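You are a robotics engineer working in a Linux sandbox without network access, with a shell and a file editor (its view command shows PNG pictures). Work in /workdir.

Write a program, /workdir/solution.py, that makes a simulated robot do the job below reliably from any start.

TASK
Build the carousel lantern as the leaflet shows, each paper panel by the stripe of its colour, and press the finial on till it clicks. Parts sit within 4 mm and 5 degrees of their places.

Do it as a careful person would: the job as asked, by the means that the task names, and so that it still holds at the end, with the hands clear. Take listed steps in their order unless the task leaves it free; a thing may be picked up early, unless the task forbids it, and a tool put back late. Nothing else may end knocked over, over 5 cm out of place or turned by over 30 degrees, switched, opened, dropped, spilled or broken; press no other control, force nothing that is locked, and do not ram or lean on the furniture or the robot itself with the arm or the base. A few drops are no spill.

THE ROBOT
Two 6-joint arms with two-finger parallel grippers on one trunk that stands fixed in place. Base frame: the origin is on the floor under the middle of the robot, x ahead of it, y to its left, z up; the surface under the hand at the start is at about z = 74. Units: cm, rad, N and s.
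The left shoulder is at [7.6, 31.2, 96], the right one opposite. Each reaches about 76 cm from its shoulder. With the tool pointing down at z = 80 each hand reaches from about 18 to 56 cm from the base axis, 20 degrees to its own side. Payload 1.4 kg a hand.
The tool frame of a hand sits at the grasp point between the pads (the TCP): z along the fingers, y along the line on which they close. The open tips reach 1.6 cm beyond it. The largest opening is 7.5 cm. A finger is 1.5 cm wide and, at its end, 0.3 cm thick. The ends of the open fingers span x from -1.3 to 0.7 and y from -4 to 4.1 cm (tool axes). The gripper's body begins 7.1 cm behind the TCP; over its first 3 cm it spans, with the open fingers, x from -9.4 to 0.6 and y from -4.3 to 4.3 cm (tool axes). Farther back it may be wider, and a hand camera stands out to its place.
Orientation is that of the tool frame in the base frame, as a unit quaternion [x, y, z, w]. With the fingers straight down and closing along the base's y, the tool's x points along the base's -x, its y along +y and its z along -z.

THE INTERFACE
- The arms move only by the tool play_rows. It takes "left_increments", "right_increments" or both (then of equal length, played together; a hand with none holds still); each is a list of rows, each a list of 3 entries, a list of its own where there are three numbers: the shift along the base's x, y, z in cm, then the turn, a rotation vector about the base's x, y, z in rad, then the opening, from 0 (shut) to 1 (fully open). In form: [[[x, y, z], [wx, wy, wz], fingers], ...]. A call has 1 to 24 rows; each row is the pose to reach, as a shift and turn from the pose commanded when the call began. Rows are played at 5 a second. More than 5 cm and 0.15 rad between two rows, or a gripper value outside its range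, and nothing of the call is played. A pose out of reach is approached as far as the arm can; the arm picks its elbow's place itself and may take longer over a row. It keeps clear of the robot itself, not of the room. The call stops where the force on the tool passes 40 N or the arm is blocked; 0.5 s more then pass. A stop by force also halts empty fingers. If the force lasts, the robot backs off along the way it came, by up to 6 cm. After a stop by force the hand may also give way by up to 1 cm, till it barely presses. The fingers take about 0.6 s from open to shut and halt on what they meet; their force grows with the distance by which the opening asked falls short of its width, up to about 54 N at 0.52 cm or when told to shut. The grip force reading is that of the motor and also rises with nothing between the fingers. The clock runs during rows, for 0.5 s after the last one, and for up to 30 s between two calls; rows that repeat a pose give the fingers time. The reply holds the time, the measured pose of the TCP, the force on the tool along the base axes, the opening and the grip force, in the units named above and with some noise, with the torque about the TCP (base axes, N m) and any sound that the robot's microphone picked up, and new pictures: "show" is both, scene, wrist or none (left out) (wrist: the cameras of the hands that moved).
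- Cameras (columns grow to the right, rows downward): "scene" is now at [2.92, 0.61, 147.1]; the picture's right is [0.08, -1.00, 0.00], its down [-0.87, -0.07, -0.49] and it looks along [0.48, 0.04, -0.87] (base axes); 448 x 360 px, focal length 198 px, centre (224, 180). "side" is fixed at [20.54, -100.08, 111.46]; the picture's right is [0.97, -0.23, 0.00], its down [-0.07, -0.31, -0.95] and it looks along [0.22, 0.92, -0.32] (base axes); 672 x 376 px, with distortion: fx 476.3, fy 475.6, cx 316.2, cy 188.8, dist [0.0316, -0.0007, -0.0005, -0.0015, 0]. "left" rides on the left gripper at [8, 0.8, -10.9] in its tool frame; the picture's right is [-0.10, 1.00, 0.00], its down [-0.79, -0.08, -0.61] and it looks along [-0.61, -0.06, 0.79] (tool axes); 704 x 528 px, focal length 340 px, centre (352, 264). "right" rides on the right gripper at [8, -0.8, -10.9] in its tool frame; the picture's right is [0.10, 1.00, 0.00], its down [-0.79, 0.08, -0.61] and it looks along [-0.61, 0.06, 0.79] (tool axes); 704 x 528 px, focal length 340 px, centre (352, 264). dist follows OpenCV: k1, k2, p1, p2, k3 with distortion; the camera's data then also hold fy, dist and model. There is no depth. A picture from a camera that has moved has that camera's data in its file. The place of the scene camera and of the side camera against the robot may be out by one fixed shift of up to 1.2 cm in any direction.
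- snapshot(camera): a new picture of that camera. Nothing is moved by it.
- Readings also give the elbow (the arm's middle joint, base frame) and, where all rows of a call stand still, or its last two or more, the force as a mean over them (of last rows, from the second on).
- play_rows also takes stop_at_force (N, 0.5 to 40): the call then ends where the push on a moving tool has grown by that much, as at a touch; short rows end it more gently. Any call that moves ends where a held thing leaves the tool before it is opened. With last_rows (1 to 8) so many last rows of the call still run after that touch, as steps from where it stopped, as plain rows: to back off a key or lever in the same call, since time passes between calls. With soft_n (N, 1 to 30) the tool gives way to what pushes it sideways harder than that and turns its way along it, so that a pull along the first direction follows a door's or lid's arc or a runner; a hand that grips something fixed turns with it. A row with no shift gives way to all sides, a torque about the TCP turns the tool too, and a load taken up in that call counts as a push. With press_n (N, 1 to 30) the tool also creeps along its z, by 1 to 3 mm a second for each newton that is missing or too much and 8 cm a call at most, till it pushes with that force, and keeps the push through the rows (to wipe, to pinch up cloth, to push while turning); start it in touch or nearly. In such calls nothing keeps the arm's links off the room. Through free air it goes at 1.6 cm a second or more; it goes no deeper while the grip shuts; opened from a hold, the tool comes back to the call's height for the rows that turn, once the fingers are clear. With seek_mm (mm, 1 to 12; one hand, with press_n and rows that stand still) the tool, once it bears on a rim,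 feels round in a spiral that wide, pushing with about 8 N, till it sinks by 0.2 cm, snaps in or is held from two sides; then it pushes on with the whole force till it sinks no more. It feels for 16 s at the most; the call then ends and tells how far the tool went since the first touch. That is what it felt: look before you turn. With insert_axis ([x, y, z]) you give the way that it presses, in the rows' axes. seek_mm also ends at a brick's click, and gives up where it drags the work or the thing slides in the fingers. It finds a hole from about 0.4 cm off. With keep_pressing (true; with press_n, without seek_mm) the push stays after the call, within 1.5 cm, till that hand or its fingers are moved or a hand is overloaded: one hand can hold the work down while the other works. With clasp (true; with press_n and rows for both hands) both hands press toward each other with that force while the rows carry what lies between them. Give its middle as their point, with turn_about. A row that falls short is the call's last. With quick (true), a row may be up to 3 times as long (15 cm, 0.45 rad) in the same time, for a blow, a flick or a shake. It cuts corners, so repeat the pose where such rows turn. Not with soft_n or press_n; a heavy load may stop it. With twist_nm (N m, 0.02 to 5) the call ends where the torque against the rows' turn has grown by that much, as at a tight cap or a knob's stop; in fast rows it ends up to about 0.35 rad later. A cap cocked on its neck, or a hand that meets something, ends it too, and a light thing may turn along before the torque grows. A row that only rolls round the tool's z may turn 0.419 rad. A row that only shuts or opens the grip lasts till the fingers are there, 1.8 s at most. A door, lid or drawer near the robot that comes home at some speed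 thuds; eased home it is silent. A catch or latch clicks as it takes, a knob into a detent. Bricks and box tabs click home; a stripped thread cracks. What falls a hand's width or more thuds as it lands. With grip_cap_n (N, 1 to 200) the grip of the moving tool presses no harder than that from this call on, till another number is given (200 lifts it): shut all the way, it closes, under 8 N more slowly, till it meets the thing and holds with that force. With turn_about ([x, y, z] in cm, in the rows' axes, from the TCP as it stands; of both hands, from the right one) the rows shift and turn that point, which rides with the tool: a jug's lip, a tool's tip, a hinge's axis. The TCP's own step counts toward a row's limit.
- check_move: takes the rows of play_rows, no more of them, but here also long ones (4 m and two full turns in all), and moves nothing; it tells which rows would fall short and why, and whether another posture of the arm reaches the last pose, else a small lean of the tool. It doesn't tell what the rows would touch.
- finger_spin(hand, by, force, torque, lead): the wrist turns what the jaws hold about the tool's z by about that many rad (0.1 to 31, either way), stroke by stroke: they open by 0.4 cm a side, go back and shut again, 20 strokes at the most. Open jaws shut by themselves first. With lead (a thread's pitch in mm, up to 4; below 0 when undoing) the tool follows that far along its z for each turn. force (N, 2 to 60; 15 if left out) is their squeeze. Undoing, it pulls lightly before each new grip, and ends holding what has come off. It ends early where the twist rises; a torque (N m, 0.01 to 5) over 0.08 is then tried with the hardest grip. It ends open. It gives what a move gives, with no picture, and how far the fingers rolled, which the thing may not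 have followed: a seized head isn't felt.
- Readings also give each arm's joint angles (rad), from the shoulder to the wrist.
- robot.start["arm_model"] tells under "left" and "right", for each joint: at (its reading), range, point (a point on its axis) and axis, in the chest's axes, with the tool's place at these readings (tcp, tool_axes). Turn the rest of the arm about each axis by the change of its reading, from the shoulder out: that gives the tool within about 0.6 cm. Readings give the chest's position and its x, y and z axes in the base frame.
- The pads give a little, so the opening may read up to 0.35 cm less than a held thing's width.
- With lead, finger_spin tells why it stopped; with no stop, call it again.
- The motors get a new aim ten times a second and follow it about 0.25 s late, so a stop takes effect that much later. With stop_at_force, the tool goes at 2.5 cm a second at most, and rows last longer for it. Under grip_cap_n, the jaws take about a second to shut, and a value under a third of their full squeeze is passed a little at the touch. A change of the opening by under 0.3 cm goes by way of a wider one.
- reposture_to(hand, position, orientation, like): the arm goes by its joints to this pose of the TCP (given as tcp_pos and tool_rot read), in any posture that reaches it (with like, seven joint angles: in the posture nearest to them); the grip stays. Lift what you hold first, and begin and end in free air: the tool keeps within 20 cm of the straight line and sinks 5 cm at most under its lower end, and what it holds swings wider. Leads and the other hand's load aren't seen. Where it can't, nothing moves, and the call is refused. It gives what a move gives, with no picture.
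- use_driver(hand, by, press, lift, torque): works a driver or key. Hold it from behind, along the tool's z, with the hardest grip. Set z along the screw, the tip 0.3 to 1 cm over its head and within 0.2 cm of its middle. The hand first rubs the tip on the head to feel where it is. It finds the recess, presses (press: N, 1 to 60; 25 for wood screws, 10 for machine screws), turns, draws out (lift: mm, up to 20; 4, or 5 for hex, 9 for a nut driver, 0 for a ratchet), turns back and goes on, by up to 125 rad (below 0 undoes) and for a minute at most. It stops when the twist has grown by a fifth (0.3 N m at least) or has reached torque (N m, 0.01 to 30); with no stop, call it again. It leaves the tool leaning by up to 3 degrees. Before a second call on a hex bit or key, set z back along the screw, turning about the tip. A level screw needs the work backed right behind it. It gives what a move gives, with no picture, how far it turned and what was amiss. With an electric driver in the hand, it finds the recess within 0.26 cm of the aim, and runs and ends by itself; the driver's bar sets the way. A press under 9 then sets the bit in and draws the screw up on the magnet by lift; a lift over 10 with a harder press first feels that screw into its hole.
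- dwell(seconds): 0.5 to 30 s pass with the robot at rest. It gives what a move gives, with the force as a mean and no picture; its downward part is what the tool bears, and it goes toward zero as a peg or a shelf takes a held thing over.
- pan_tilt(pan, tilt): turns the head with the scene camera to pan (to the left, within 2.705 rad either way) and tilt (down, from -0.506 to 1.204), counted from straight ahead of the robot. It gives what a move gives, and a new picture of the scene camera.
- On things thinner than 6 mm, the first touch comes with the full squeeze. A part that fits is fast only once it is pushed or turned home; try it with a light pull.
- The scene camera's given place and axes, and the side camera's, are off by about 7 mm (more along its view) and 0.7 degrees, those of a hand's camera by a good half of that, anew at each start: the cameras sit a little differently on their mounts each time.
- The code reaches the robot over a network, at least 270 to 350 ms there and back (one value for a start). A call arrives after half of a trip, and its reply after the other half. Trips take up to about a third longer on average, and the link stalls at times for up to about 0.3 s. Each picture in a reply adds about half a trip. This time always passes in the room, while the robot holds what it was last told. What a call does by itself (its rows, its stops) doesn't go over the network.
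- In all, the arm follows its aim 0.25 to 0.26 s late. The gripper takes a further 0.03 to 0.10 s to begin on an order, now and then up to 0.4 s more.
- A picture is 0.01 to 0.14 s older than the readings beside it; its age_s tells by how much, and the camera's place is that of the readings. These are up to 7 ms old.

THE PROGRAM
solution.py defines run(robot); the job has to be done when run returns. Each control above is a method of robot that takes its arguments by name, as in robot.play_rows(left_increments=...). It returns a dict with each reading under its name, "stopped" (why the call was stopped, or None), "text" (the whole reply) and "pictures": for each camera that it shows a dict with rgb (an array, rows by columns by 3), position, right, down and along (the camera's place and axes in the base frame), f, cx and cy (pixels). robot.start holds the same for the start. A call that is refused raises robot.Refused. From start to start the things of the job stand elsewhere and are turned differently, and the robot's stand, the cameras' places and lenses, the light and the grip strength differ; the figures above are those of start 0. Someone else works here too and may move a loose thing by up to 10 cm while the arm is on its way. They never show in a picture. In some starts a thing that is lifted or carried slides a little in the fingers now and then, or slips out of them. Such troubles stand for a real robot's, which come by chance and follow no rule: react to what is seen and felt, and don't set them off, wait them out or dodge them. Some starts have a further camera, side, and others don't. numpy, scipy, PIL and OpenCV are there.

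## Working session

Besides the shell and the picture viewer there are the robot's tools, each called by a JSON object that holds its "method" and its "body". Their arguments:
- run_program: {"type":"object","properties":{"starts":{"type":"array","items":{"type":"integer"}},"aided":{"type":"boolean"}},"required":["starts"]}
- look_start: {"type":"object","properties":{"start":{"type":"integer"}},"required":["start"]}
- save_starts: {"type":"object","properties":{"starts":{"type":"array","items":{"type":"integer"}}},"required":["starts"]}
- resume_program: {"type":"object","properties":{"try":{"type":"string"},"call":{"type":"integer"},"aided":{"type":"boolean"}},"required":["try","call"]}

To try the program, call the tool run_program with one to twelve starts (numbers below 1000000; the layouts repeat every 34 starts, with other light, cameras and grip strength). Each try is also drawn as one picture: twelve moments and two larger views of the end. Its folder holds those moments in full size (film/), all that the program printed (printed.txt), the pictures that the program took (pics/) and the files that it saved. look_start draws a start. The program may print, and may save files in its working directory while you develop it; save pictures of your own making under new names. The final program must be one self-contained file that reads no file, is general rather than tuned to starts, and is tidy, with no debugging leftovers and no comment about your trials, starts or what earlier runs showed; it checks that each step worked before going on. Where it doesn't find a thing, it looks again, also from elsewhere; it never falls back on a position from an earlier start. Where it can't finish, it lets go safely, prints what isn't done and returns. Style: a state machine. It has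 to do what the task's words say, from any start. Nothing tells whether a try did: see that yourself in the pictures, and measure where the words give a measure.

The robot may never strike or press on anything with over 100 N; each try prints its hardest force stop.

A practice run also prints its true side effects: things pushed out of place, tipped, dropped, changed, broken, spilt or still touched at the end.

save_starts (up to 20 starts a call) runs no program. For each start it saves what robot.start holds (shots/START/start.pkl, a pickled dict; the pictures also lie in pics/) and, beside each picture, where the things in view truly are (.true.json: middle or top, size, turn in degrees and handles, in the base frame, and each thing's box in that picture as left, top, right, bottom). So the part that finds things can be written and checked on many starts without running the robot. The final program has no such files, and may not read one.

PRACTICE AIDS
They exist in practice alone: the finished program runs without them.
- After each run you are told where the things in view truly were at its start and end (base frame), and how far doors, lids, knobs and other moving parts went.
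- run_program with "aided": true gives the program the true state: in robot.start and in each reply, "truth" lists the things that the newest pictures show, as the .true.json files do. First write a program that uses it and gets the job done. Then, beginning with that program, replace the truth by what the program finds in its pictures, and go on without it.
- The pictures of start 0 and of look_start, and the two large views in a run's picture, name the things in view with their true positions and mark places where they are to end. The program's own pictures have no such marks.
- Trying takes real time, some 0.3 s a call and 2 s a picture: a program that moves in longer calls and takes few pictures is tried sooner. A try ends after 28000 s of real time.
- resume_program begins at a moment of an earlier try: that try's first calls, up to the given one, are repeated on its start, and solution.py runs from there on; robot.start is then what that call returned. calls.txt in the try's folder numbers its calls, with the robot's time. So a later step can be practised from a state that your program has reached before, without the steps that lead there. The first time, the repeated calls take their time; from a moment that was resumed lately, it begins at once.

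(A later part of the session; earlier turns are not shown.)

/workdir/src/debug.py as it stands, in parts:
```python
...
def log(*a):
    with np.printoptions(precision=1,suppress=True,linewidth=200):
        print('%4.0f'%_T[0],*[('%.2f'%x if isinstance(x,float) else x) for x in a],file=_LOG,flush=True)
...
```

View /workdir/runs/014_start0/film.png

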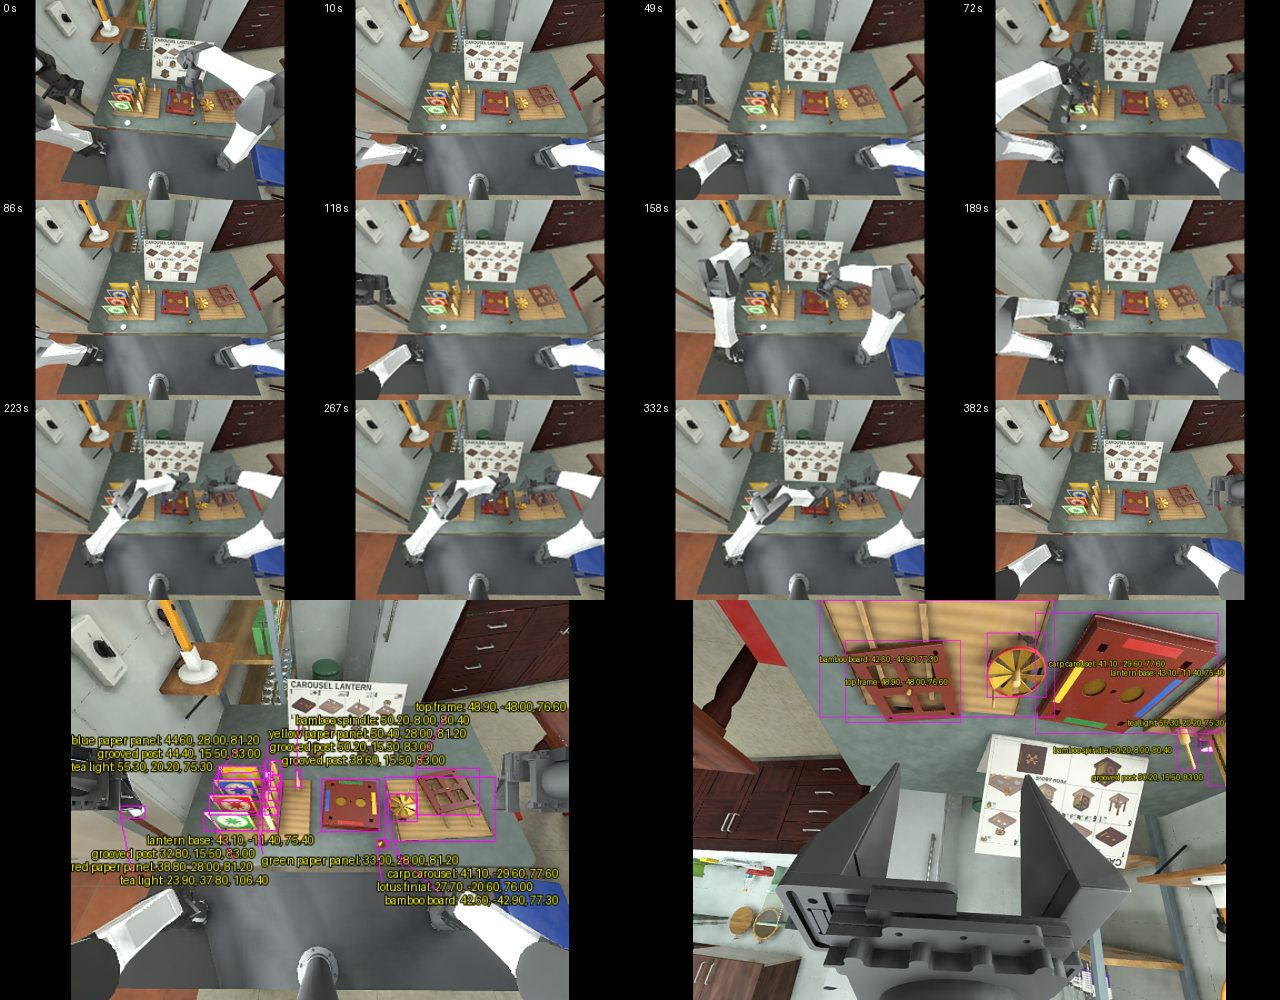

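```bash
cd /workdir; grep -E '>>|lined|path|TROUBLE|== [A-Z]' runs/014_start0/log.txt | awk '$1>=227' | cut -c1-110 | grep -v "== FIT" | head -60; cat > st.py <<'EOF'
import sys,re,glob,collections
B=sys.argv[1]
for f in sorted(glob.glob(f'runs/{B}_start*/log.txt'),key=lambda f:int(re.search(r'start(\d+)',f)[1])):
    L=open(f).read().split('\n');out=[];cur='';t0=0
    for l in L:
        w=l.split()
        if len(w)<3: continue
        if '>> FIT' in l: cur+=w[3][0]
        if '== PASS' in l: cur+='H'
        if 'TROUBLE' in l: cur+='c' if 'Changed' in l else '!'
        if '== MAKE_WAY' in l: cur+='W'
        if '== SET_DOWN' in l: cur+='D'
        if '== FIND' in l: cur+='?'
        if 'NO WATCH' in l: cur+='n'
        if '>> CHECK' in l or 'SKIP' in l:
            nm=w[3] if 'CHECK' in l else 'SKIP';out.append(nm[:4]+':'+cur);cur=''
    print(re.search(r'start(\d+)',f)[1],' '.join(out),cur,L[-2].split()[0])
EOF
python st.py 014
```

```text
 227 >> FIT plain tea light 1 mm[1.3 0.7 -1.3] deg[2.9 -0.9 -3.1] [0.2 0.5]
 232   lined [-0.6 -1.3  7.1] [ 0.1  0.6 -0.5]
 241   lined [-0.5 -0.4  3.8] [0.2 1.1 0.4]
 248   lined [-0.6 -0.5  1.4] [0.4 1.  0.4]
 253 >> FIT stir tea light 1 mm[0.6 0.7 -1.8] deg[0.2 -1.4 0.3] [0.1 0.4]
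 257   lined [-1.6 -1.9  5.8] [-0.5  0.9  0.3]
 260   lined [-1.4 -0.1  0.5] [0.4 0.3 0.1]
 264   lined [-1.4  0.2  1.4] [ 1.1 -0.2  0.3]
 271 >> FIT plain tea light 1 mm[-0.5 0.7 -1.0] deg[0.0 0.0 0.1] [0.1 0.5]
 275   lined [ 0.3 -1.5  1.4] [-0.1  0.1  0.2]
 281   lined [-0.5 -0.1  0.9] [0.2 0.9 0.2]
 286 >> FIT stir tea light 1 mm[0.9 1.6 -0.8] deg[1.8 -0.9 -0.3] [0.2 0.5]
 291   lined [-0.2  0.3  5. ] [ 1.2  0.8 -0.3]
 296   lined [-0.4 -1.  -0.6] [ 1.4  0.3 -0.7]
 300   lined [-15.4 -15.2 -42.3] [-20.1   3.3  -0.6]
 316 >> FIT plain tea light 1 mm[-5.3 -2.0 40.3] deg[17.3 -1.6 2.7] [0.6 4.6]
 322   lined [ -1.9  -7.2 -31.2] [ 5.2 -0.1  0.4]
 332   lined [ -0.3   0.5 -31.9] [ 5.3 -2.4 -1.8]
 343   lined [  1.    3.6 -30.6] [ 7.  -3.  -2.3]
 359 >> FIT stir tea light 1 mm[-13.8 -14.4 34.1] deg[-14.1 4.1 2.5] [2. 4.]
 359 TROUBLE Trouble('the tea light 1 does not go into its place')
 359 == RECOVER tea light 1 cpu 70.16
 359 == BRING tea light 1 cpu 70.17
 359 == SET_DOWN tea light 1 cpu 73.22
 359   path left None gap -1.46 from -0.36
 359   path right 2 gap 2.96 from 3.08
 367   path left None gap -1.46 from -0.67
 367 TROUBLE Trouble('the left arm finds no way')
 367 == RECOVER tea light 1 cpu 73.38
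 367 == BRING tea light 1 cpu 73.39
 367 == SET_DOWN tea light 1 cpu 79.00
 367   path left None gap -1.46 from -0.67
 367   path left None gap -1.46 from -0.67
 367 TROUBLE Trouble('the left arm finds no way')
 367 == RECOVER tea light 1 cpu 79.11
 367 == BRING tea light 1 cpu 79.11
 367 == SET_DOWN tea light 1 cpu 81.79
 367   path left None gap -1.46 from -0.67
 367   path left None gap -1.46 from -0.67
 367 TROUBLE Trouble('the left arm finds no way')
 367 == GIVE_UP tea light 1 cpu 81.90
 367   path left None gap -1.46 from -0.67
 367   path left None gap -1.46 from -0.67
 367 TROUBLE Trouble('the left arm finds no way')
 367 == PARK tea light 1 cpu 82.01
 367   path left 2 gap 3.08 from -0.67
0  ?pspsps!D!D!D!! 367
1 tea:p tea:nps spin:s caro:ps post:Hccccsccs post:nsl post:s post:s gree:p red:!pr SKIP:D?W!?W!?W!?W!?W!?W! SKIP:W!W!W!W!W!W!W! top:p fini:p  1106
2 tea:ps tea:ps spin:ss caro:p post:Hs post:s post:s post:s gree:p red:Hprp blue:pr yell:p top:ps fini:ps  1160
3 tea:p tea:p spin:s caro:p post:s post:s post:s post:s gree:pr red:p blue:p yell:pr top:ps SKIP:ps!p!p!p!p!ps!ps!  1252
4 tea:?ps tea:ps spin:s caro:ps post:slsls post:s post:s post:s gree:pr red:Hpr blue:pr yell:pr!pr top:p fini:ps  1388
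5 tea:ps tea:ccps spin:sss caro:ps post:Hsls post:slslsl post:s post:s gree:HHHp red:p blue:p yell:HHp top:cps fini:ps  1477
7 tea:ps tea:pspsps spin:s caro:p post:D?Hs post:cs post:s post:s red:p blue:prps gree:p SKIP:Wpcprpspr!prpspr!cprpspccprpccprpspr!prpspccpc top:cp fini:p  2246
10 tea:?D?ps tea:psps spin:s caro:ps post:!Hslslsl!slslsl!slsl post:!s post:s post:s post:s gree:HHHHHpr red:pr blue:p yell:Wp top:p fini:p  2036
12 tea:?p tea:ps spin:s caro:ps post:Hsl post:s post:s post:s gree:pr red:pr blue:pr yell:pcpcp!cprps top:p fini:p  1282
14 SKIP:?!?!?! SKIP:?!?!?! spin:ss caro:ps post:HHslslsl!slslsl!slsls post:s post:s post:s gree:p red:HHpr blue:prps!pr yell:p top:p fini:psps  2373
18 tea:?p tea:p spin:s caro:p post:Hslslsl!s post:s post:s post:sls gree:pr red:p blue:p SKIP:!WD?prpccpcD??W!?W!?W! top:p SKIP:?!?!?! !!!!!! 1999
23 tea:?p tea:ps spin:s caro:p post:Hslsl post:s post:s post:s gree:p red:pr blue:p SKIP:D?W!?W!?W!?W!?W!?W! top:ps SKIP:?!?!?! !!!!!!! 1618
```

```bash
cd /workdir; for k in "tea light" "spindle" "carousel" "top frame" "finial"; do echo "--- $k"; grep -H -E ">> (FIT|SEAT|CHECK).*$k" runs/014_start*/log.txt | sed 's/runs.014_start//; s/.log.txt//' | grep -v "^0:" | awk -v k="$k" '{print}' | cut -c1-112 | grep -v CHECK | head -44; done | sed 's/tea light/tl/; s/>> //' | head -170
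```

```text
--- tl
1: 109 FIT plain tl 1 mm[-0.6 -0.7 -3.0] deg[-2.0 0.9 1.3] [0.1 0.3]
1: 113 SEAT tl 1 mm[-0.1 -0.3 2.4] deg[-0.5 -0.0 -0.2] 0.03 0.24 [5.6 3.  2.1]
1: 170 FIT plain tl 2 mm[0.6 -0.5 -1.3] deg[-0.6 -0.9 0.1] [0.1 0.5]
1: 178 FIT stir tl 2 mm[0.3 0.1 -4.6] deg[-0.4 -0.8 0.0] [0.  0.1]
1: 181 SEAT tl 2 mm[-0.0 0.4 0.3] deg[0.0 -0.1 0.0] 0.04 0.03 [ 4.4  5.5 -0.3]
10: 208 FIT plain tl 1 mm[-0.3 0.6 -0.6] deg[0.5 0.5 -2.4] [0.1 0.5]
10: 222 FIT stir tl 1 mm[0.6 0.5 -4.2] deg[0.5 0.4 -2.9] [0.1 0.2]
10: 225 SEAT tl 1 mm[-0.0 0.1 1.1] deg[0.0 0.0 0.1] 0.01 0.11 [7.6 4.5 2. ]
10: 305 FIT plain tl 2 mm[-1.1 -0.2 -1.0] deg[0.2 0.8 -3.3] [0.1 0.5]
10: 320 FIT stir tl 2 mm[-0.2 0.0 -2.0] deg[0.4 -1.2 -2.2] [0.  0.4]
10: 336 FIT plain tl 2 mm[-0.4 -0.4 1.8] deg[0.7 -0.9 -1.0] [0.1 0.8]
10: 356 FIT stir tl 2 mm[0.6 -0.1 -3.7] deg[-0.6 1.6 1.0] [0.1 0.2]
10: 360 SEAT tl 2 mm[1.2 0.3 1.4] deg[0.3 -0.2 0.0] 0.12 0.14 [ 7.  -9.1 -0.7]
12: 129 FIT plain tl 1 mm[-0.4 -1.1 -2.8] deg[-1.0 0.5 -1.3] [0.1 0.3]
12: 132 SEAT tl 1 mm[-0.3 -0.8 0.9] deg[-0.1 0.1 0.0] 0.09 0.09 [ 5.7 -2.9  1.7]
12: 194 FIT plain tl 2 mm[-0.7 0.3 -2.1] deg[-1.7 2.6 4.1] [0.1 0.4]
12: 216 FIT stir tl 2 mm[-1.3 0.4 -5.3] deg[-1.2 0.7 3.1] [0.1 0.1]
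12: 219 SEAT tl 2 mm[0.7 0.8 0.2] deg[-0.3 -0.3 0.6] 0.11 0.02 [0.9 0.7 3.4]
18: 265 FIT plain tl 2 mm[0.3 -1.0 -4.3] deg[-0.6 1.3 -1.0] [0.1 0.2]
18: 268 SEAT tl 2 mm[0.8 -0.4 0.7] deg[-0.5 0.7 -0.3] 0.10 0.07 [6.6 3.6 1.3]
18: 333 FIT plain tl 1 mm[-0.6 -0.7 -4.3] deg[0.2 0.5 -4.5] [0.1 0.2]
18: 336 SEAT tl 1 mm[-0.3 0.8 1.1] deg[0.5 -0.0 0.6] 0.08 0.11 [7.4 4.2 0.6]
2: 117 FIT plain tl 1 mm[0.2 -0.6 -2.6] deg[-0.7 -0.3 1.3] [0.1 0.3]
2: 129 FIT stir tl 1 mm[0.2 -1.0 -4.9] deg[-1.3 -0.2 1.7] [0.1 0.1]
2: 132 SEAT tl 1 mm[0.3 -0.7 1.1] deg[-0.4 -0.2 0.5] 0.08 0.11 [ 3.5 -3.3  0.7]
2: 190 FIT plain tl 2 mm[-0.6 -0.1 -1.6] deg[0.7 1.5 0.9] [0.1 0.4]
2: 212 FIT stir tl 2 mm[0.6 -0.2 -3.3] deg[0.4 1.3 -4.9] [0.1 0.3]
2: 216 SEAT tl 2 mm[0.5 0.3 1.1] deg[0.3 0.2 0.1] 0.06 0.11 [ 7.6 -6.7  0.6]
23: 257 FIT plain tl 1 mm[0.9 -0.7 -3.2] deg[-2.1 2.0 -0.6] [0.1 0.3]
23: 260 SEAT tl 1 mm[-1.5 0.9 0.6] deg[0.1 0.3 0.0] 0.18 0.06 [-5.1 -4.8  1.6]
23: 326 FIT plain tl 2 mm[-1.1 -0.4 1.1] deg[0.6 0.1 0.1] [0.1 0.7]
23: 339 FIT stir tl 2 mm[-0.6 0.7 -3.2] deg[1.2 -0.2 0.9] [0.1 0.3]
23: 345 SEAT tl 2 mm[-0.5 -0.0 2.7] deg[0.3 0.1 0.0] 0.05 0.27 [-2.5  1.6  5.4]
3: 118 FIT plain tl 2 mm[0.8 0.4 -3.3] deg[0.4 -1.0 2.5] [0.1 0.3]
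3: 121 SEAT tl 2 mm[-0.9 -0.3 0.8] deg[0.0 -0.2 -0.2] 0.09 0.08 [ 3.8 -5.4  0.3]
3: 173 FIT plain tl 1 mm[-0.4 0.6 -5.2] deg[0.7 1.4 0.5] [0.1 0.1]
3: 176 SEAT tl 1 mm[0.3 -0.7 0.0] deg[0.2 -0.6 -0.1] 0.08 0.00 [ 4.3 -5.2 -2.1]
4: 202 FIT plain tl 2 mm[-0.7 1.7 -0.6] deg[3.1 0.6 0.2] [0.2 0.5]
4: 219 FIT stir tl 2 mm[0.6 -1.3 -2.7] deg[-2.5 -1.2 -1.2] [0.1 0.3]
4: 223 SEAT tl 2 mm[-0.5 0.2 0.6] deg[-0.4 0.1 -0.1] 0.05 0.06 [-7.1  4.3  1.4]
4: 278 FIT plain tl 1 mm[-0.8 -0.4 -1.7] deg[-0.1 -1.0 -1.4] [0.1 0.4]
4: 292 FIT stir tl 1 mm[-0.9 -0.2 -5.1] deg[0.3 0.4 0.5] [0.1 0.1]
4: 295 SEAT tl 1 mm[0.5 -0.6 -0.5] deg[-0.1 2.1 -0.0] 0.08 -0.05 [ 1.6 -1.8  4.5]
5: 119 FIT plain tl 2 mm[-1.5 1.0 -0.3] deg[0.7 0.7 -0.1] [0.2 0.6]
--- spindle
1: 247 FIT stir spindle mm[-0.2 0.7 -2.7] deg[-1.1 0.5 1.5] [0.1 1.7]
1: 253 SEAT spindle mm[-1.5 0.2 1.9] deg[0.1 3.3 0.1] 0.27 0.20 [-0.8  0.4  6.4]
10: 413 FIT stir spindle mm[-0.0 -0.3 -4.1] deg[-1.0 0.4 0.2] [0.  1.6]
10: 417 SEAT spindle mm[0.0 0.6 0.4] deg[-0.2 0.0 0.3] 0.06 0.04 [ 2.2 -1.5  4.9]
12: 271 FIT stir spindle mm[-0.1 -0.5 -6.0] deg[-0.8 0.7 -0.3] [0.  1.4]
12: 274 SEAT spindle mm[0.2 0.1 0.4] deg[-0.2 0.1 0.2] 0.02 0.04 [-0.2  0.9  4.9]
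14: 908 FIT stir spindle mm[-0.2 0.7 -2.3] deg[0.8 0.1 -0.1] [0.1 1.8]
14: 934 FIT stir spindle mm[-0.9 0.4 -6.8] deg[0.9 0.7 0.6] [0.1 1.3]
14: 937 SEAT spindle mm[-0.1 -0.4 0.4] deg[0.3 0.3 -0.1] 0.04 0.04 [-0.4 -0.1  4.4]
18: 407 FIT stir spindle mm[-0.1 -0.5 -3.8] deg[-0.8 0.5 1.3] [0.1 1.6]
18: 410 SEAT spindle mm[0.4 0.0 0.4] deg[0.1 -0.0 0.1] 0.04 0.04 [0.2 0.  4.1]
2: 268 FIT stir spindle mm[0.0 -0.6 -2.6] deg[-1.1 0.6 0.8] [0.1 1.7]
2: 287 FIT stir spindle mm[-0.7 -0.2 -3.7] deg[-0.5 0.5 -0.5] [0.1 1.6]
2: 291 SEAT spindle mm[0.1 0.3 1.1] deg[-0.2 0.0 0.2] 0.03 0.11 [0.3 1.2 2.2]
23: 402 FIT stir spindle mm[0.3 -0.0 -2.7] deg[-0.3 0.8 -0.4] [0.  1.7]
23: 406 SEAT spindle mm[0.4 0.2 0.8] deg[-0.3 0.1 0.1] 0.03 0.08 [ 0.3 -0.3  2.2]
3: 228 FIT stir spindle mm[0.1 -0.2 -6.0] deg[-1.2 0.4 -1.0] [0.  1.4]
3: 232 SEAT spindle mm[-0.1 0.4 0.4] deg[-0.7 0.3 0.3] 0.03 0.04 [2.2 0.4 7.1]
4: 340 FIT stir spindle mm[-0.6 -0.4 -5.1] deg[-0.9 -0.1 -0.1] [0.1 1.5]
4: 344 SEAT spindle mm[-0.3 0.5 0.5] deg[-0.1 0.1 0.4] 0.06 0.05 [ 2.5 -2.3  4.8]
5: 287 FIT stir spindle mm[-0.1 0.7 -2.4] deg[-0.1 0.3 -0.4] [0.1 1.8]
5: 299 FIT stir spindle mm[0.1 0.4 -2.5] deg[-0.4 0.1 0.0] [0.  1.7]
5: 315 FIT stir spindle mm[-0.5 -0.4 -3.6] deg[-0.2 0.4 0.3] [0.1 1.6]
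5: 319 SEAT spindle mm[-0.3 -0.3 0.4] deg[0.2 0.1 -0.2] 0.04 0.04 [1.  0.4 3.9]
7: 416 FIT stir spindle mm[0.5 0.4 -4.8] deg[2.0 0.8 -1.5] [0.1 1.5]
7: 419 SEAT spindle mm[-0.6 -0.4 1.2] deg[-0.9 1.0 -0.1] 0.12 0.12 [-0.6  0.4  6.1]
--- carousel
1: 307 FIT plain carousel mm[0.1 -0.7 -2.3] deg[-0.8 0.6 0.2] [0.1 1.3]
1: 320 FIT stir carousel mm[0.2 -1.2 -7.7] deg[-1.4 1.0 1.3] [0.1 0.7]
1: 323 SEAT carousel mm[1.3 0.7 1.4] deg[0.5 -0.4 0.1] 0.16 0.14 [7.8 4.5 2.5]
10: 504 FIT plain carousel mm[0.5 -0.1 -1.4] deg[-0.1 0.4 -0.2] [0.  1.4]
10: 522 FIT stir carousel mm[0.1 0.2 -4.1] deg[-0.1 0.6 -0.7] [0.  1.1]
10: 526 SEAT carousel mm[1.6 -1.0 1.1] deg[-0.2 -0.5 0.1] 0.21 0.11 [5.1 2.9 2. ]
12: 329 FIT plain carousel mm[-0.2 -0.3 -1.3] deg[-0.6 0.2 -1.7] [0.  1.4]
12: 341 FIT stir carousel mm[-0.2 -2.4 -5.3] deg[-1.5 0.3 0.3] [0.2 1. ]
12: 344 SEAT carousel mm[0.4 1.1 1.3] deg[0.2 -0.2 -0.4] 0.13 0.13 [6.  4.9 2. ]
14: 997 FIT plain carousel mm[0.5 -0.5 -0.9] deg[-1.2 0.2 0.8] [0.1 1.4]
14:1009 FIT stir carousel mm[-0.5 -0.4 -8.1] deg[-0.8 1.1 -0.3] [0.1 0.7]
14:1012 SEAT carousel mm[3.5 1.5 1.1] deg[0.3 -0.7 -0.1] 0.40 0.11 [7.3 5.8 2.9]
18: 463 FIT plain carousel mm[-2.1 -0.5 -3.6] deg[-0.5 1.0 2.2] [0.2 1.1]
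18: 466 SEAT carousel mm[0.5 -0.3 0.8] deg[0.0 -0.3 0.0] 0.06 0.08 [8.6 4.7 2.7]
2: 348 FIT plain carousel mm[-0.2 -0.3 -2.9] deg[-0.7 0.8 0.5] [0.  1.2]
2: 351 SEAT carousel mm[1.9 2.8 1.5] deg[0.6 -0.5 -0.1] 0.36 0.15 [6.5 5.2 3. ]
23: 470 FIT plain carousel mm[-0.4 -0.3 -3.1] deg[-0.6 0.8 0.9] [0.  1.2]
23: 474 SEAT carousel mm[1.0 0.8 1.0] deg[0.2 -0.3 -0.0] 0.13 0.10 [6.5 6.1 3.1]
3: 282 FIT plain carousel mm[-1.1 -0.5 -5.0] deg[-1.2 1.3 0.2] [0.1 1. ]
3: 285 SEAT carousel mm[1.8 1.7 1.0] deg[0.1 -0.1 -0.3] 0.25 0.10 [4.6 3.4 2.8]
4: 403 FIT plain carousel mm[0.4 -0.3 -1.4] deg[-0.9 -0.0 0.2] [0.  1.4]
4: 417 FIT stir carousel mm[-0.1 1.4 -3.0] deg[-0.8 0.4 0.2] [0.1 1.2]
4: 421 SEAT carousel mm[2.0 3.1 1.2] deg[0.7 -0.8 0.1] 0.40 0.12 [6.  5.6 2.2]
5: 376 FIT plain carousel mm[-0.7 -1.3 -2.3] deg[-0.4 0.7 -0.2] [0.1 1.3]
5: 391 FIT stir carousel mm[0.9 1.3 -5.1] deg[0.2 0.6 -0.6] [0.2 1. ]
5: 394 SEAT carousel mm[3.9 0.7 1.2] deg[0.6 -1.0 0.0] 0.42 0.12 [6.4 4.8 2.9]
7: 472 FIT plain carousel mm[-0.9 -0.6 -3.7] deg[-0.1 1.2 0.2] [0.1 1.1]
7: 475 SEAT carousel mm[1.9 0.4 1.1] deg[0.1 -0.6 -0.2] 0.20 0.11 [6.6 2.1 2.7]
--- top frame
1:1018 FIT plain top frame mm[-1.0 0.5 -9.5] deg[0.8 1.6 -0.1] [0.1 0.6]
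1:1022 SEAT top frame mm[0.1 0.0 0.8] deg[0.0 -0.4 0.2] 0.04 0.14 [7.6 4.1 2.6]
10:1903 FIT plain top frame mm[-1.1 0.2 -5.3] deg[1.0 0.9 -0.0] [0.1 1. ]
10:1906 SEAT top frame mm[0.3 -0.5 0.8] deg[-0.1 0.1 0.1] 0.07 0.10 [7.  4.5 4.3]
12:1198 FIT plain top frame mm[-0.6 0.5 -7.8] deg[1.3 1.5 0.0] [0.1 0.9]
12:1201 SEAT top frame mm[0.8 0.2 0.2] deg[0.1 0.1 -0.1] 0.09 0.05 [5.4 6.5 2.4]
14:2252 FIT plain top frame mm[-0.2 -0.6 -7.2] deg[-0.5 1.1 0.3] [0.1 0.8]
14:2255 SEAT top frame mm[1.1 -0.5 1.0] deg[-0.1 -0.3 -0.0] 0.12 0.14 [7.3 4.6 3.7]
18:1527 FIT plain top frame mm[-0.8 0.5 -5.3] deg[1.1 0.9 -0.3] [0.1 1. ]
18:1530 SEAT top frame mm[-0.4 -0.2 1.3] deg[-0.3 0.0 0.2] 0.07 0.17 [5.6 4.8 2.1]
2:1046 FIT plain top frame mm[0.3 -0.8 -3.3] deg[-0.7 0.6 -0.4] [0.1 1.1]
2:1061 FIT stir top frame mm[-0.4 0.4 -8.0] deg[-1.1 0.5 -0.0] [0.1 0.7]
2:1064 SEAT top frame mm[0.1 0.8 0.4] deg[-0.0 -0.0 0.2] 0.11 0.04 [6.5 6.3 2.8]
23:1214 FIT plain top frame mm[-0.4 0.3 -3.8] deg[1.0 0.5 0.0] [0.  1.1]
23:1232 FIT stir top frame mm[-1.0 0.8 -7.1] deg[1.3 0.6 -0.2] [0.2 0.8]
23:1236 SEAT top frame mm[-0.5 0.2 0.7] deg[0.0 0.1 -0.0] 0.05 0.09 [7.3 5.1 3.6]
3: 908 FIT plain top frame mm[-0.4 -0.8 -4.8] deg[-0.9 0.9 0.1] [0.1 1. ]
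3: 921 FIT stir top frame mm[-0.3 -0.8 -8.1] deg[-1.5 1.4 0.2] [0.1 0.8]
3: 924 SEAT top frame mm[0.7 -0.1 0.9] deg[0.2 -0.0 -0.1] 0.08 0.11 [4.4 3.3 3.3]
4:1290 FIT plain top frame mm[-0.5 -0.8 -4.7] deg[-0.8 0.7 0.0] [0.1 1. ]
4:1294 SEAT top frame mm[0.6 1.0 1.3] deg[0.1 0.1 -0.3] 0.16 0.14 [5.7 5.8 3.1]
5:1367 FIT plain top frame mm[-0.4 0.5 -2.1] deg[-0.4 0.2 -0.3] [0.1 1.2]
5:1385 FIT stir top frame mm[-0.9 -0.6 -8.3] deg[-0.8 0.9 -0.1] [0.1 0.7]
5:1389 SEAT top frame mm[0.7 -0.9 1.0] deg[-0.0 -0.5 0.4] 0.19 0.15 [6.5 5.2 2.8]
7:2156 FIT plain top frame mm[-0.5 -0.6 -8.6] deg[-0.2 1.4 -0.3] [0.1 0.6]
7:2160 SEAT top frame mm[1.0 -1.2 0.9] deg[-0.0 -0.2 -0.3] 0.21 0.12 [6.6 2.3 3.8]
--- finial
1:1075 FIT plain finial mm[0.1 -0.4 -7.4] deg[-0.5 1.8 3.4] [0.  0.3]
1:1079 SEAT finial mm[0.5 0.3 1.8] deg[-0.0 -0.6 -0.9] 0.06 0.18 [8.2 4.9 3.3]
10:1963 FIT plain finial mm[0.3 -0.2 -2.7] deg[-0.3 -1.6 1.8] [0.  0.7]
10:1967 SEAT finial mm[-0.0 0.2 0.5] deg[0.7 -0.4 0.5] 0.02 0.05 [7.5 3.6 4.6]
12:1253 FIT plain finial mm[-0.8 -0.3 -4.3] deg[-0.6 1.8 1.8] [0.1 0.6]
12:1256 SEAT finial mm[-0.7 0.9 0.9] deg[-0.2 -0.3 1.0] 0.11 0.09 [5.1 4.8 3.2]
14:2304 FIT plain finial mm[-0.0 0.4 -0.9] deg[0.4 0.8 -1.2] [0.  0.9]
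14:2316 FIT stir finial mm[0.8 0.5 -1.9] deg[0.5 0.5 -1.1] [0.1 0.8]
14:2328 FIT plain finial mm[1.1 -1.6 1.4] deg[-0.2 0.2 -0.5] [0.2 1.1]
14:2345 FIT stir finial mm[-0.0 0.2 -6.2] deg[-0.0 1.5 0.2] [0.  0.4]
14:2348 SEAT finial mm[-1.1 -0.8 0.8] deg[0.4 -0.7 -0.3] 0.13 0.08 [7.8 4.2 3.3]
2:1112 FIT plain finial mm[-0.1 -0.3 -2.6] deg[-1.3 0.8 0.8] [0.  0.7]
2:1131 FIT stir finial mm[-0.3 0.2 -5.4] deg[-0.7 1.3 -1.0] [0.  0.5]
2:1134 SEAT finial mm[-0.2 -0.1 0.3] deg[0.3 -0.0 -1.3] 0.02 0.03 [6.7 6.5 4.2]
3: 980 FIT plain finial mm[8.1 11.2 -12.0] deg[1.0 -0.4 0.1] [ 1.4 -0.2]
3: 994 FIT stir finial mm[0.3 -0.3 -6.3] deg[-1.3 0.9 -0.2] [0.  0.4]
3: 996 SEAT finial mm[5.4 7.3 -4.4] deg[0.8 -0.6 0.7] 0.91 -0.44 [5.  5.  3.9]
3:1026 FIT plain finial mm[-0.8 -0.2 -4.2] deg[-0.9 1.1 0.3] [0.1 0.6]
3:1029 SEAT finial mm[1.5 -0.0 -5.3] deg[-0.4 0.2 -0.6] 0.15 -0.53 [5.7 4.4 1.3]
3:1063 FIT plain finial mm[0.2 -0.1 -4.1] deg[-0.8 -0.5 -1.3] [0.  0.6]
3:1066 SEAT finial mm[1.0 3.0 -8.3] deg[-5.2 3.6 1.0] 0.32 -0.83 [4.1 5.9 0.8]
3:1091 FIT plain finial mm[-0.5 -0.9 -3.5] deg[-1.2 1.6 -0.4] [0.1 0.6]
3:1094 SEAT finial mm[1.3 -0.4 -3.7] deg[-0.0 0.2 0.2] 0.14 -0.37 [5.6 3.4 2.7]
3:1119 FIT plain finial mm[0.3 -0.6 -4.0] deg[-1.3 1.1 0.1] [0.1 0.6]
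3:1122 SEAT finial mm[-0.3 -1.4 -3.5] deg[-0.3 0.5 -0.2] 0.14 -0.35 [4.4 4.1 1.7]
3:1150 FIT plain finial mm[-0.5 -0.2 -2.1] deg[-0.8 1.2 0.1] [0.1 0.8]
3:1160 FIT stir finial mm[-0.3 0.4 -4.4] deg[-1.0 1.1 0.1] [0.  0.6]
3:1163 SEAT finial mm[1.1 -1.0 -4.5] deg[-0.4 0.1 -0.3] 0.15 -0.45 [4.4 3.2 1.6]
3:1192 FIT plain finial mm[0.6 0.2 -2.6] deg[-0.9 0.6 0.9] [0.1 0.7]
3:1202 FIT stir finial mm[1.5 2.6 -4.2] deg[-0.6 0.8 -0.3] [0.3 0.6]
3:1206 SEAT finial mm[0.5 -0.3 -5.3] deg[-0.3 0.2 0.4] 0.06 -0.53 [3.8 4.3 1.5]
4:1347 FIT plain finial mm[-0.2 0.3 -1.0] deg[-0.8 0.4 -0.6] [0.  0.9]
4:1361 FIT stir finial mm[-0.0 -0.0 -3.6] deg[-0.7 0.8 -0.8] [0.  0.6]
4:1364 SEAT finial mm[0.0 -1.0 1.6] deg[-0.1 -0.6 -0.2] 0.10 0.16 [6.  5.6 3. ]
5:1436 FIT plain finial mm[-0.1 -0.2 -1.1] deg[-0.1 0.7 -0.7] [0.  0.9]
5:1451 FIT stir finial mm[-0.1 -0.4 -5.9] deg[-0.6 1.0 -1.3] [0.  0.4]
5:1454 SEAT finial mm[0.8 0.6 0.7] deg[0.6 0.1 -0.1] 0.10 0.07 [6.1 4.2 2.7]
7:2209 FIT plain finial mm[0.1 0.1 -4.1] deg[0.6 1.6 1.4] [0.  0.6]
7:2212 SEAT finial mm[0.2 -0.1 0.2] deg[-0.0 -0.3 1.0] 0.02 0.02 [6.8 1.1 3.5]
```

```bash
cd /workdir; awk '$1>=286 && $1<=316' runs/014_start0/log.txt | grep -v "nudge" | cut -c1-120; echo; awk '$1>=930 && $1<=1004' runs/014_start3/log.txt | grep -v "nudge" | cut -c1-120
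```

```text
 286   PIC 55 left call 134
 286     see base 0.99 chi 0 len 1663 mm[-0.3 0.3 -0.9] deg[0.1 0.1 -0.0]
 286     see tea light 1 0.80 chi 61 len 229 mm[-0.0 1.0 0.6] deg[1.6 0.3 -0.0]
 286   PIC 56 right call 135
 286     see base 0.82 chi 0 len 962 mm[-0.1 -0.1 -0.1] deg[-0.0 0.0 -0.0]
 286 >> FIT stir tea light 1 mm[0.9 1.6 -0.8] deg[1.8 -0.9 -0.3] [0.2 0.5]
 289 == FIT tea light 1 cpu 67.52
 291   PIC 57 left call 138
 291     see base 0.99 chi 2 len 1670 mm[0.0 -0.4 1.2] deg[-0.1 -0.1 0.0]
 291     see tea light 1 0.77 chi 48 len 277 mm[-0.1 -1.0 -0.6] deg[-1.4 -0.2 0.3]
 291   PIC 58 right call 139
 291     see base 0.83 chi 0 len 973 mm[0.0 -0.1 0.0] deg[0.0 -0.0 -0.0]
 291     see tea light 1 0.83 chi 2 len 95 mm[-0.0 -0.3 -0.1] deg[-0.2 -0.0 -0.0]
 291   lined [-0.2  0.3  5. ] [ 1.2  0.8 -0.3]
 296   PIC 59 left call 143
 296     see base 0.98 chi 1 len 1684 mm[-0.1 0.4 -0.7] deg[0.1 0.1 -0.0]
 296     see tea light 1 0.80 chi 3 len 272 mm[0.1 -0.1 -0.1] deg[0.1 -0.1 0.2]
 296   PIC 60 right call 144
 296     see base 0.83 chi 0 len 980 mm[0.1 -0.1 0.1] deg[0.0 -0.0 -0.0]
 296     see tea light 1 0.84 chi 7 len 93 mm[0.1 0.3 0.1] deg[-0.0 -0.0 0.3]
 296   lined [-0.4 -1.  -0.6] [ 1.4  0.3 -0.7]
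 300   PIC 61 left call 147
 300     see base 0.98 chi 0 len 1685 mm[-0.1 -0.0 0.0] deg[-0.0 0.0 -0.0]
 300     see tea light 1 0.83 chi 110024 len 193 mm[5.3 7.2 41.9] deg[21.6 -2.8 -0.0]
 300   PIC 62 right call 148
 300     see base 0.81 chi 1 len 1034 mm[0.3 -0.1 0.1] deg[-0.0 -0.0 -0.0]
 300   lined [-15.4 -15.2 -42.3] [-20.1   3.3  -0.6]
 316   PIC 63 left call 156
 316     see base 0.93 chi 1 len 1761 mm[0.7 2.2 -2.9] deg[0.2 0.2 0.3]
 316     see tea light 1 0.76 chi 229 len 190 mm[-0.0 0.2 -1.1] deg[0.9 0.2 -0.1]
 316   PIC 64 right call 157
 316     see base 0.82 chi 9 len 1020 mm[0.1 -0.3 -0.1] deg[-0.0 0.0 -0.0]
 316 >> FIT plain tea light 1 mm[-5.3 -2.0 40.3] deg[17.3 -1.6 2.7] [0.6 4.6]
 316 == FIT tea light 1 cpu 68.87

 930 == CHECK top frame cpu 112.08
 930   PIC 296 right call 600
 930     see base 0.75 chi 3 len 727 mm[0.6 -0.1 0.2] deg[0.0 0.0 -0.1]
 930     see top frame 0.90 chi 1 len 2315 mm[-0.7 0.4 -0.4] deg[-0.2 0.1 0.2]
 930   PIC 297 left call 601
 930     see base 0.83 chi 1 len 856 mm[-0.2 0.2 -0.1] deg[0.0 0.0 0.0]
 930     see top frame 0.95 chi 5 len 1920 mm[0.1 -0.1 0.1] deg[0.1 0.0 0.0]
 930 >> CHECK top frame [True, True] mm[0.1 0.2 0.6] deg[-0.0 0.0 0.1]
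 930 == CHOOSE top frame cpu 112.52
 930 pick finial 0.25 right
 930 == TAKE finial cpu 112.94
 933   path right 3 gap 2.66 from 3.60
 936   PIC 298 right call 604
 936     see tray 0.95 chi 2 len 658 mm[-0.3 -0.4 -0.4] deg[-0.0 0.0 -0.1]
 939   PIC 299 right call 606
 939     see finial 0.57 chi 1 len 209 mm[0.6 -0.9 -1.0] deg[2.3 0.5 0.4]
 942   PIC 300 right call 608
 942     see finial 0.66 chi 3 len 267 mm[-0.4 1.3 0.2] deg[1.2 0.2 -0.6]
 948 set mm[2.5 1.5 2.4] deg[-0.1 0.6 -0.2]
 950 grip finial 2.59 49.80
 950   PIC 301 right call 614
 950     see finial 0.76 chi 2 len 194 mm[-0.6 1.4 0.6] deg[0.5 -1.5 -1.3]
 952   PIC 302 right call 616
 952     see finial 0.87 chi 2 len 201 mm[-0.6 -0.7 1.6] deg[1.9 -1.5 -2.0]
 952 held mm[1.0 -0.1 5.0] deg[-1.3 4.4 -3.3]
 952 == BRING finial cpu 113.63
 952 way 0.16 0.16 1
 952   path right 4 gap 1.81 from 2.22
 956   PIC 303 right call 618
 956     see base 0.77 chi 6 len 1285 mm[0.5 -0.2 0.0] deg[0.0 -0.0 -0.3]
 960   PIC 304 right call 620
 960     see base 0.85 chi 2 len 127 mm[0.6 0.1 0.9] deg[0.1 -0.1 0.1]
 960     see top frame 0.94 chi 11 len 2209 mm[0.2 0.2 -0.4] deg[-0.0 0.1 -0.0]
 960     see finial 0.66 chi 1 len 197 mm[-0.3 -0.1 0.2] deg[0.3 -0.6 -0.8]
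 960   path left 2 gap 3.06 from 4.25
 965   PIC 305 right call 622
 965     see base 0.79 chi 2 len 129 mm[-0.1 -0.1 0.0] deg[-0.0 0.0 -0.0]
 965     see top frame 0.94 chi 4 len 2234 mm[0.1 0.0 -0.1] deg[-0.0 0.0 0.0]
 965     see finial 0.63 chi 0 len 201 mm[0.0 -0.0 0.1] deg[0.1 -0.1 0.2]
 965   PIC 306 left call 623
 965     see base 0.87 chi 2 len 151 mm[-0.3 0.6 -1.3] deg[0.2 0.0 -0.1]
 965     see top frame 0.93 chi 9 len 1559 mm[0.1 -0.3 0.6] deg[-0.0 -0.0 0.0]
 965     see finial 0.69 chi 17 len 91 mm[0.6 0.9 -1.5] deg[-0.8 0.6 -0.8]
 965 == FIT finial cpu 116.44
 967   PIC 307 right call 625
 967     see base 0.70 chi 2 len 169 mm[-0.8 0.3 0.4] deg[0.1 0.1 0.0]
 967     see top frame 0.94 chi 11 len 2243 mm[0.3 0.1 -0.4] deg[0.0 0.0 0.0]
 967     see finial 0.58 chi 6 len 198 mm[-0.0 -0.1 0.0] deg[-0.2 0.1 -0.2]
 967   PIC 308 left call 626
 967     see base 0.79 chi 2 len 100 mm[-0.0 0.4 -0.4] deg[0.1 0.0 0.0]
 967     see top frame 0.94 chi 5 len 1473 mm[0.0 -0.2 0.4] deg[-0.0 -0.0 -0.0]
 967     see finial 0.72 chi 2 len 97 mm[0.0 0.0 -0.1] deg[-0.1 0.1 -0.1]
 967   lined [ 0.8 -1.1  4. ] [ 0.6 -0.7  0.1]
 974   PIC 309 right call 631
 974     see base 0.76 chi 1 len 152 mm[0.1 -0.5 0.2] deg[-0.0 0.0 -0.0]
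 974     see top frame 0.94 chi 13 len 2230 mm[0.2 0.3 -0.4] deg[-0.0 -0.0 -0.1]
 974     see finial 0.59 chi 2 len 196 mm[-0.0 -0.0 0.0] deg[-0.1 0.0 -0.2]
 974   PIC 310 left call 632
 974     see base 0.76 chi 1 len 128 mm[-0.1 0.3 -0.3] deg[0.0 0.0 0.0]
 974     see top frame 0.92 chi 8 len 1567 mm[0.0 -0.2 0.5] deg[-0.0 -0.0 -0.0]
 974     see finial 0.62 chi 1 len 98 mm[0.0 0.0 -0.1] deg[-0.0 0.0 -0.1]
 974   lined [ 0.8 -0.   0.1] [ 0.6 -0.3  1. ]
 977   PIC 311 right call 634
 977     see base 0.80 chi 1 len 137 mm[0.1 0.1 0.5] deg[0.0 -0.0 0.0]
 977     see top frame 0.96 chi 11 len 2238 mm[0.1 0.2 -0.3] deg[-0.0 0.0 0.0]
 977     see finial 0.56 chi 0 len 200 mm[0.0 -0.0 0.0] deg[-0.0 -0.0 0.0]
 977   PIC 312 left call 635
 977     see base 0.84 chi 0 len 133 mm[-0.0 0.1 -0.1] deg[0.0 0.0 0.0]
 977     see top frame 0.91 chi 5 len 1564 mm[0.1 -0.1 0.3] deg[-0.0 -0.0 0.0]
 977     see finial 0.61 chi 1 len 95 mm[-0.0 -0.0 -0.0] deg[-0.0 0.0 -0.1]
 977   lined [-0.5 -0.4  0.1] [ 0.6 -0.  -0.1]
 980   PIC 313 right call 637
 980     see base 0.76 chi 1 len 184 mm[-0.1 -0.6 0.4] deg[0.0 0.1 -0.0]
 980     see top frame 0.95 chi 14 len 2245 mm[0.2 0.2 -0.7] deg[-0.1 -0.0 0.0]
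 980     see finial 0.65 chi 1895 len 128 mm[8.0 11.3 -8.3] deg[2.6 -1.3 0.1]
 980   PIC 314 left call 638
 980     see base 0.72 chi 1 len 124 mm[-0.1 0.0 -0.1] deg[0.0 0.0 -0.0]
 980     see top frame 0.92 chi 6 len 1431 mm[-0.1 -0.1 -0.0] deg[0.0 0.0 -0.0]
 980     MISS finial 0.04 chi 1 len 64 
 980 >> FIT plain finial mm[8.1 11.2 -12.0] deg[1.0 -0.4 0.1] [ 1.4 -0.2]
 984 == FIT finial cpu 118.23
 986   PIC 315 right call 641
 986     see base 0.89 chi 1 len 209 mm[0.0 -0.1 1.2] deg[0.1 0.0 -0.1]
 986     see top frame 0.95 chi 17 len 2066 mm[0.2 0.2 -0.6] deg[-0.1 -0.1 -0.0]
 986     see finial 0.45 chi 0 len 186 mm[0.1 0.1 -0.1] deg[-0.1 0.0 0.0]
 986   PIC 316 left call 642
 986     see base 0.75 chi 1 len 137 mm[-0.0 0.2 -0.3] deg[0.0 0.0 0.0]
 986     see top frame 0.92 chi 6 len 1537 mm[0.1 -0.2 0.4] deg[-0.0 -0.0 -0.0]
 986     MISS finial 0.35 chi 70 len 106 
 986   lined [-0.8  0.2  3.8] [ 0.4 -0.2  0.2]
 988   PIC 317 right call 644
 988     see base 0.86 chi 3 len 211 mm[-0.4 0.3 -0.0] deg[0.0 0.1 0.0]
 988     see top frame 0.96 chi 8 len 2078 mm[0.1 0.1 -0.4] deg[-0.1 -0.0 0.0]
 988     see finial 0.47 chi 0 len 189 mm[0.0 0.0 -0.0] deg[0.0 -0.0 0.1]
 988   PIC 318 left call 645
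 988     see base 0.75 chi 1 len 139 mm[-0.1 0.2 -0.4] deg[0.0 0.0 -0.0]
 988     see top frame 0.93 chi 4 len 1542 mm[0.0 -0.1 0.4] deg[-0.0 -0.0 -0.0]
 988     MISS finial 0.31 chi 57 len 108 
 988   lined [-0.2 -0.3  1.5] [-0.  -0.1  0. ]
 994   PIC 319 right call 647
 994     see base 0.86 chi 0 len 261 mm[0.3 0.1 0.3] deg[0.0 -0.0 -0.1]
 994     see top frame 0.94 chi 14 len 2026 mm[0.4 -0.0 -0.4] deg[-0.0 0.0 0.1]
 994     see finial 0.48 chi 1 len 183 mm[0.1 0.0 -0.0] deg[0.1 -0.1 -0.2]
 994   PIC 320 left call 648
 994     see base 0.77 chi 0 len 118 mm[-0.1 0.3 -0.4] deg[0.0 0.0 0.0]
 994     see top frame 0.90 chi 6 len 1499 mm[0.0 -0.1 0.4] deg[-0.0 -0.0 -0.0]
 994     MISS finial 0.23 chi 2 len 111 
 994 >> FIT stir finial mm[0.3 -0.3 -6.3] deg[-1.3 0.9 -0.2] [0.  0.4]
 994 == SEAT finial cpu 119.63
 996   PIC 321 right call 650
 996     see base 0.86 chi 0 len 228 mm[-1.2 0.4 0.5] deg[0.1 0.2 -0.0]
 996     see top frame 0.92 chi 6 len 2033 mm[0.2 0.1 -0.4] deg[-0.0 -0.0 0.0]
 996     see finial 0.68 chi 299 len 132 mm[4.3 6.1 -5.8] deg[0.4 -0.4 0.3]
 996   PIC 322 left call 651
 996     see base 0.77 chi 2 len 129 mm[-0.0 0.1 -0.3] deg[0.0 0.0 -0.0]
 996     see top frame 0.91 chi 3 len 1446 mm[0.0 -0.0 0.3] deg[-0.0 -0.0 -0.0]
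 996     MISS finial 0.22 chi 31 len 126 
 996 >> SEAT finial mm[5.4 7.3 -4.4] deg[0.8 -0.6 0.7] 0.91 -0.44 [5.  5.  3.9]
 996 == CLICK finial cpu 120.07
1004 TROUBLE Trouble('the finial does not click')
1004 == RECOVER finial cpu 120.09
```

```bash
cd /workdir; ls; wc -l src/*.py; cat mk.sh
```

```text
__pycache__
an10.py
an11.py
an5.pkl
an5.py
an6.py
an7.py
an8.py
an9.py
arm1.pkl
ba.py
cams9.pkl
cams9b.pkl
chk.py
dev.py
dry.py
e1.py
e2.py
e3.py
ed.py
fitarm.py
fitarm2.py
fitarm3.py
fitbase.py
gridv.py
kin0.py
log.txt
mk.sh
mos.py
off.py
off2.py
offold.py
old
ortho.py
pics
plot.py
reach1.py
res.py
runs
s19.sh
shots
solution.py
src
st.py
start0
t1.py
t10.py
t11.py
t12.py
t13.py
t14.py
t15.py
t16.py
t17.py
t18.py
t19.py
t2.py
t20.py
t21.py
t22.py
t3.py
t4.py
t5.py
t6.py
t7.py
t8.py
t9.py
tri0.py
tt.py
v
viz.py
   365 src/arm.py
   200 src/choice.py
    37 src/debug.py
    17 src/ex1.py
    29 src/ex10.py
    31 src/ex2.py
    22 src/ex3.py
    15 src/ex4.py
    18 src/ex5.py
    67 src/ex6.py
    76 src/ex7.py
    38 src/ex8.py
   103 src/ex9.py
    49 src/explore_lib.py
   135 src/geom.py
   277 src/job.py
    92 src/kin.py
   410 src/parts.py
   186 src/plan.py
   333 src/shapes.py
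   464 src/skills.py
    19 src/truth.py
   323 src/vision.py
   149 src/world.py
  3455 total
#!/bin/sh
# ./mk.sh d  -> debug build;  ./mk.sh -> final build
cd /workdir; F="src/geom.py src/kin.py src/shapes.py src/world.py src/vision.py src/arm.py src/plan.py src/parts.py src/choice.py src/skills.py src/job.py"
if [ "$1" = d ]; then shift; cat $F src/debug.py $(for m in "$@"; do echo src/$m.py; done) > solution.py; else cat src/head.py $F | grep -v '#D$' > solution.py; fi
python -m py_compile solution.py; wc -l solution.py
```

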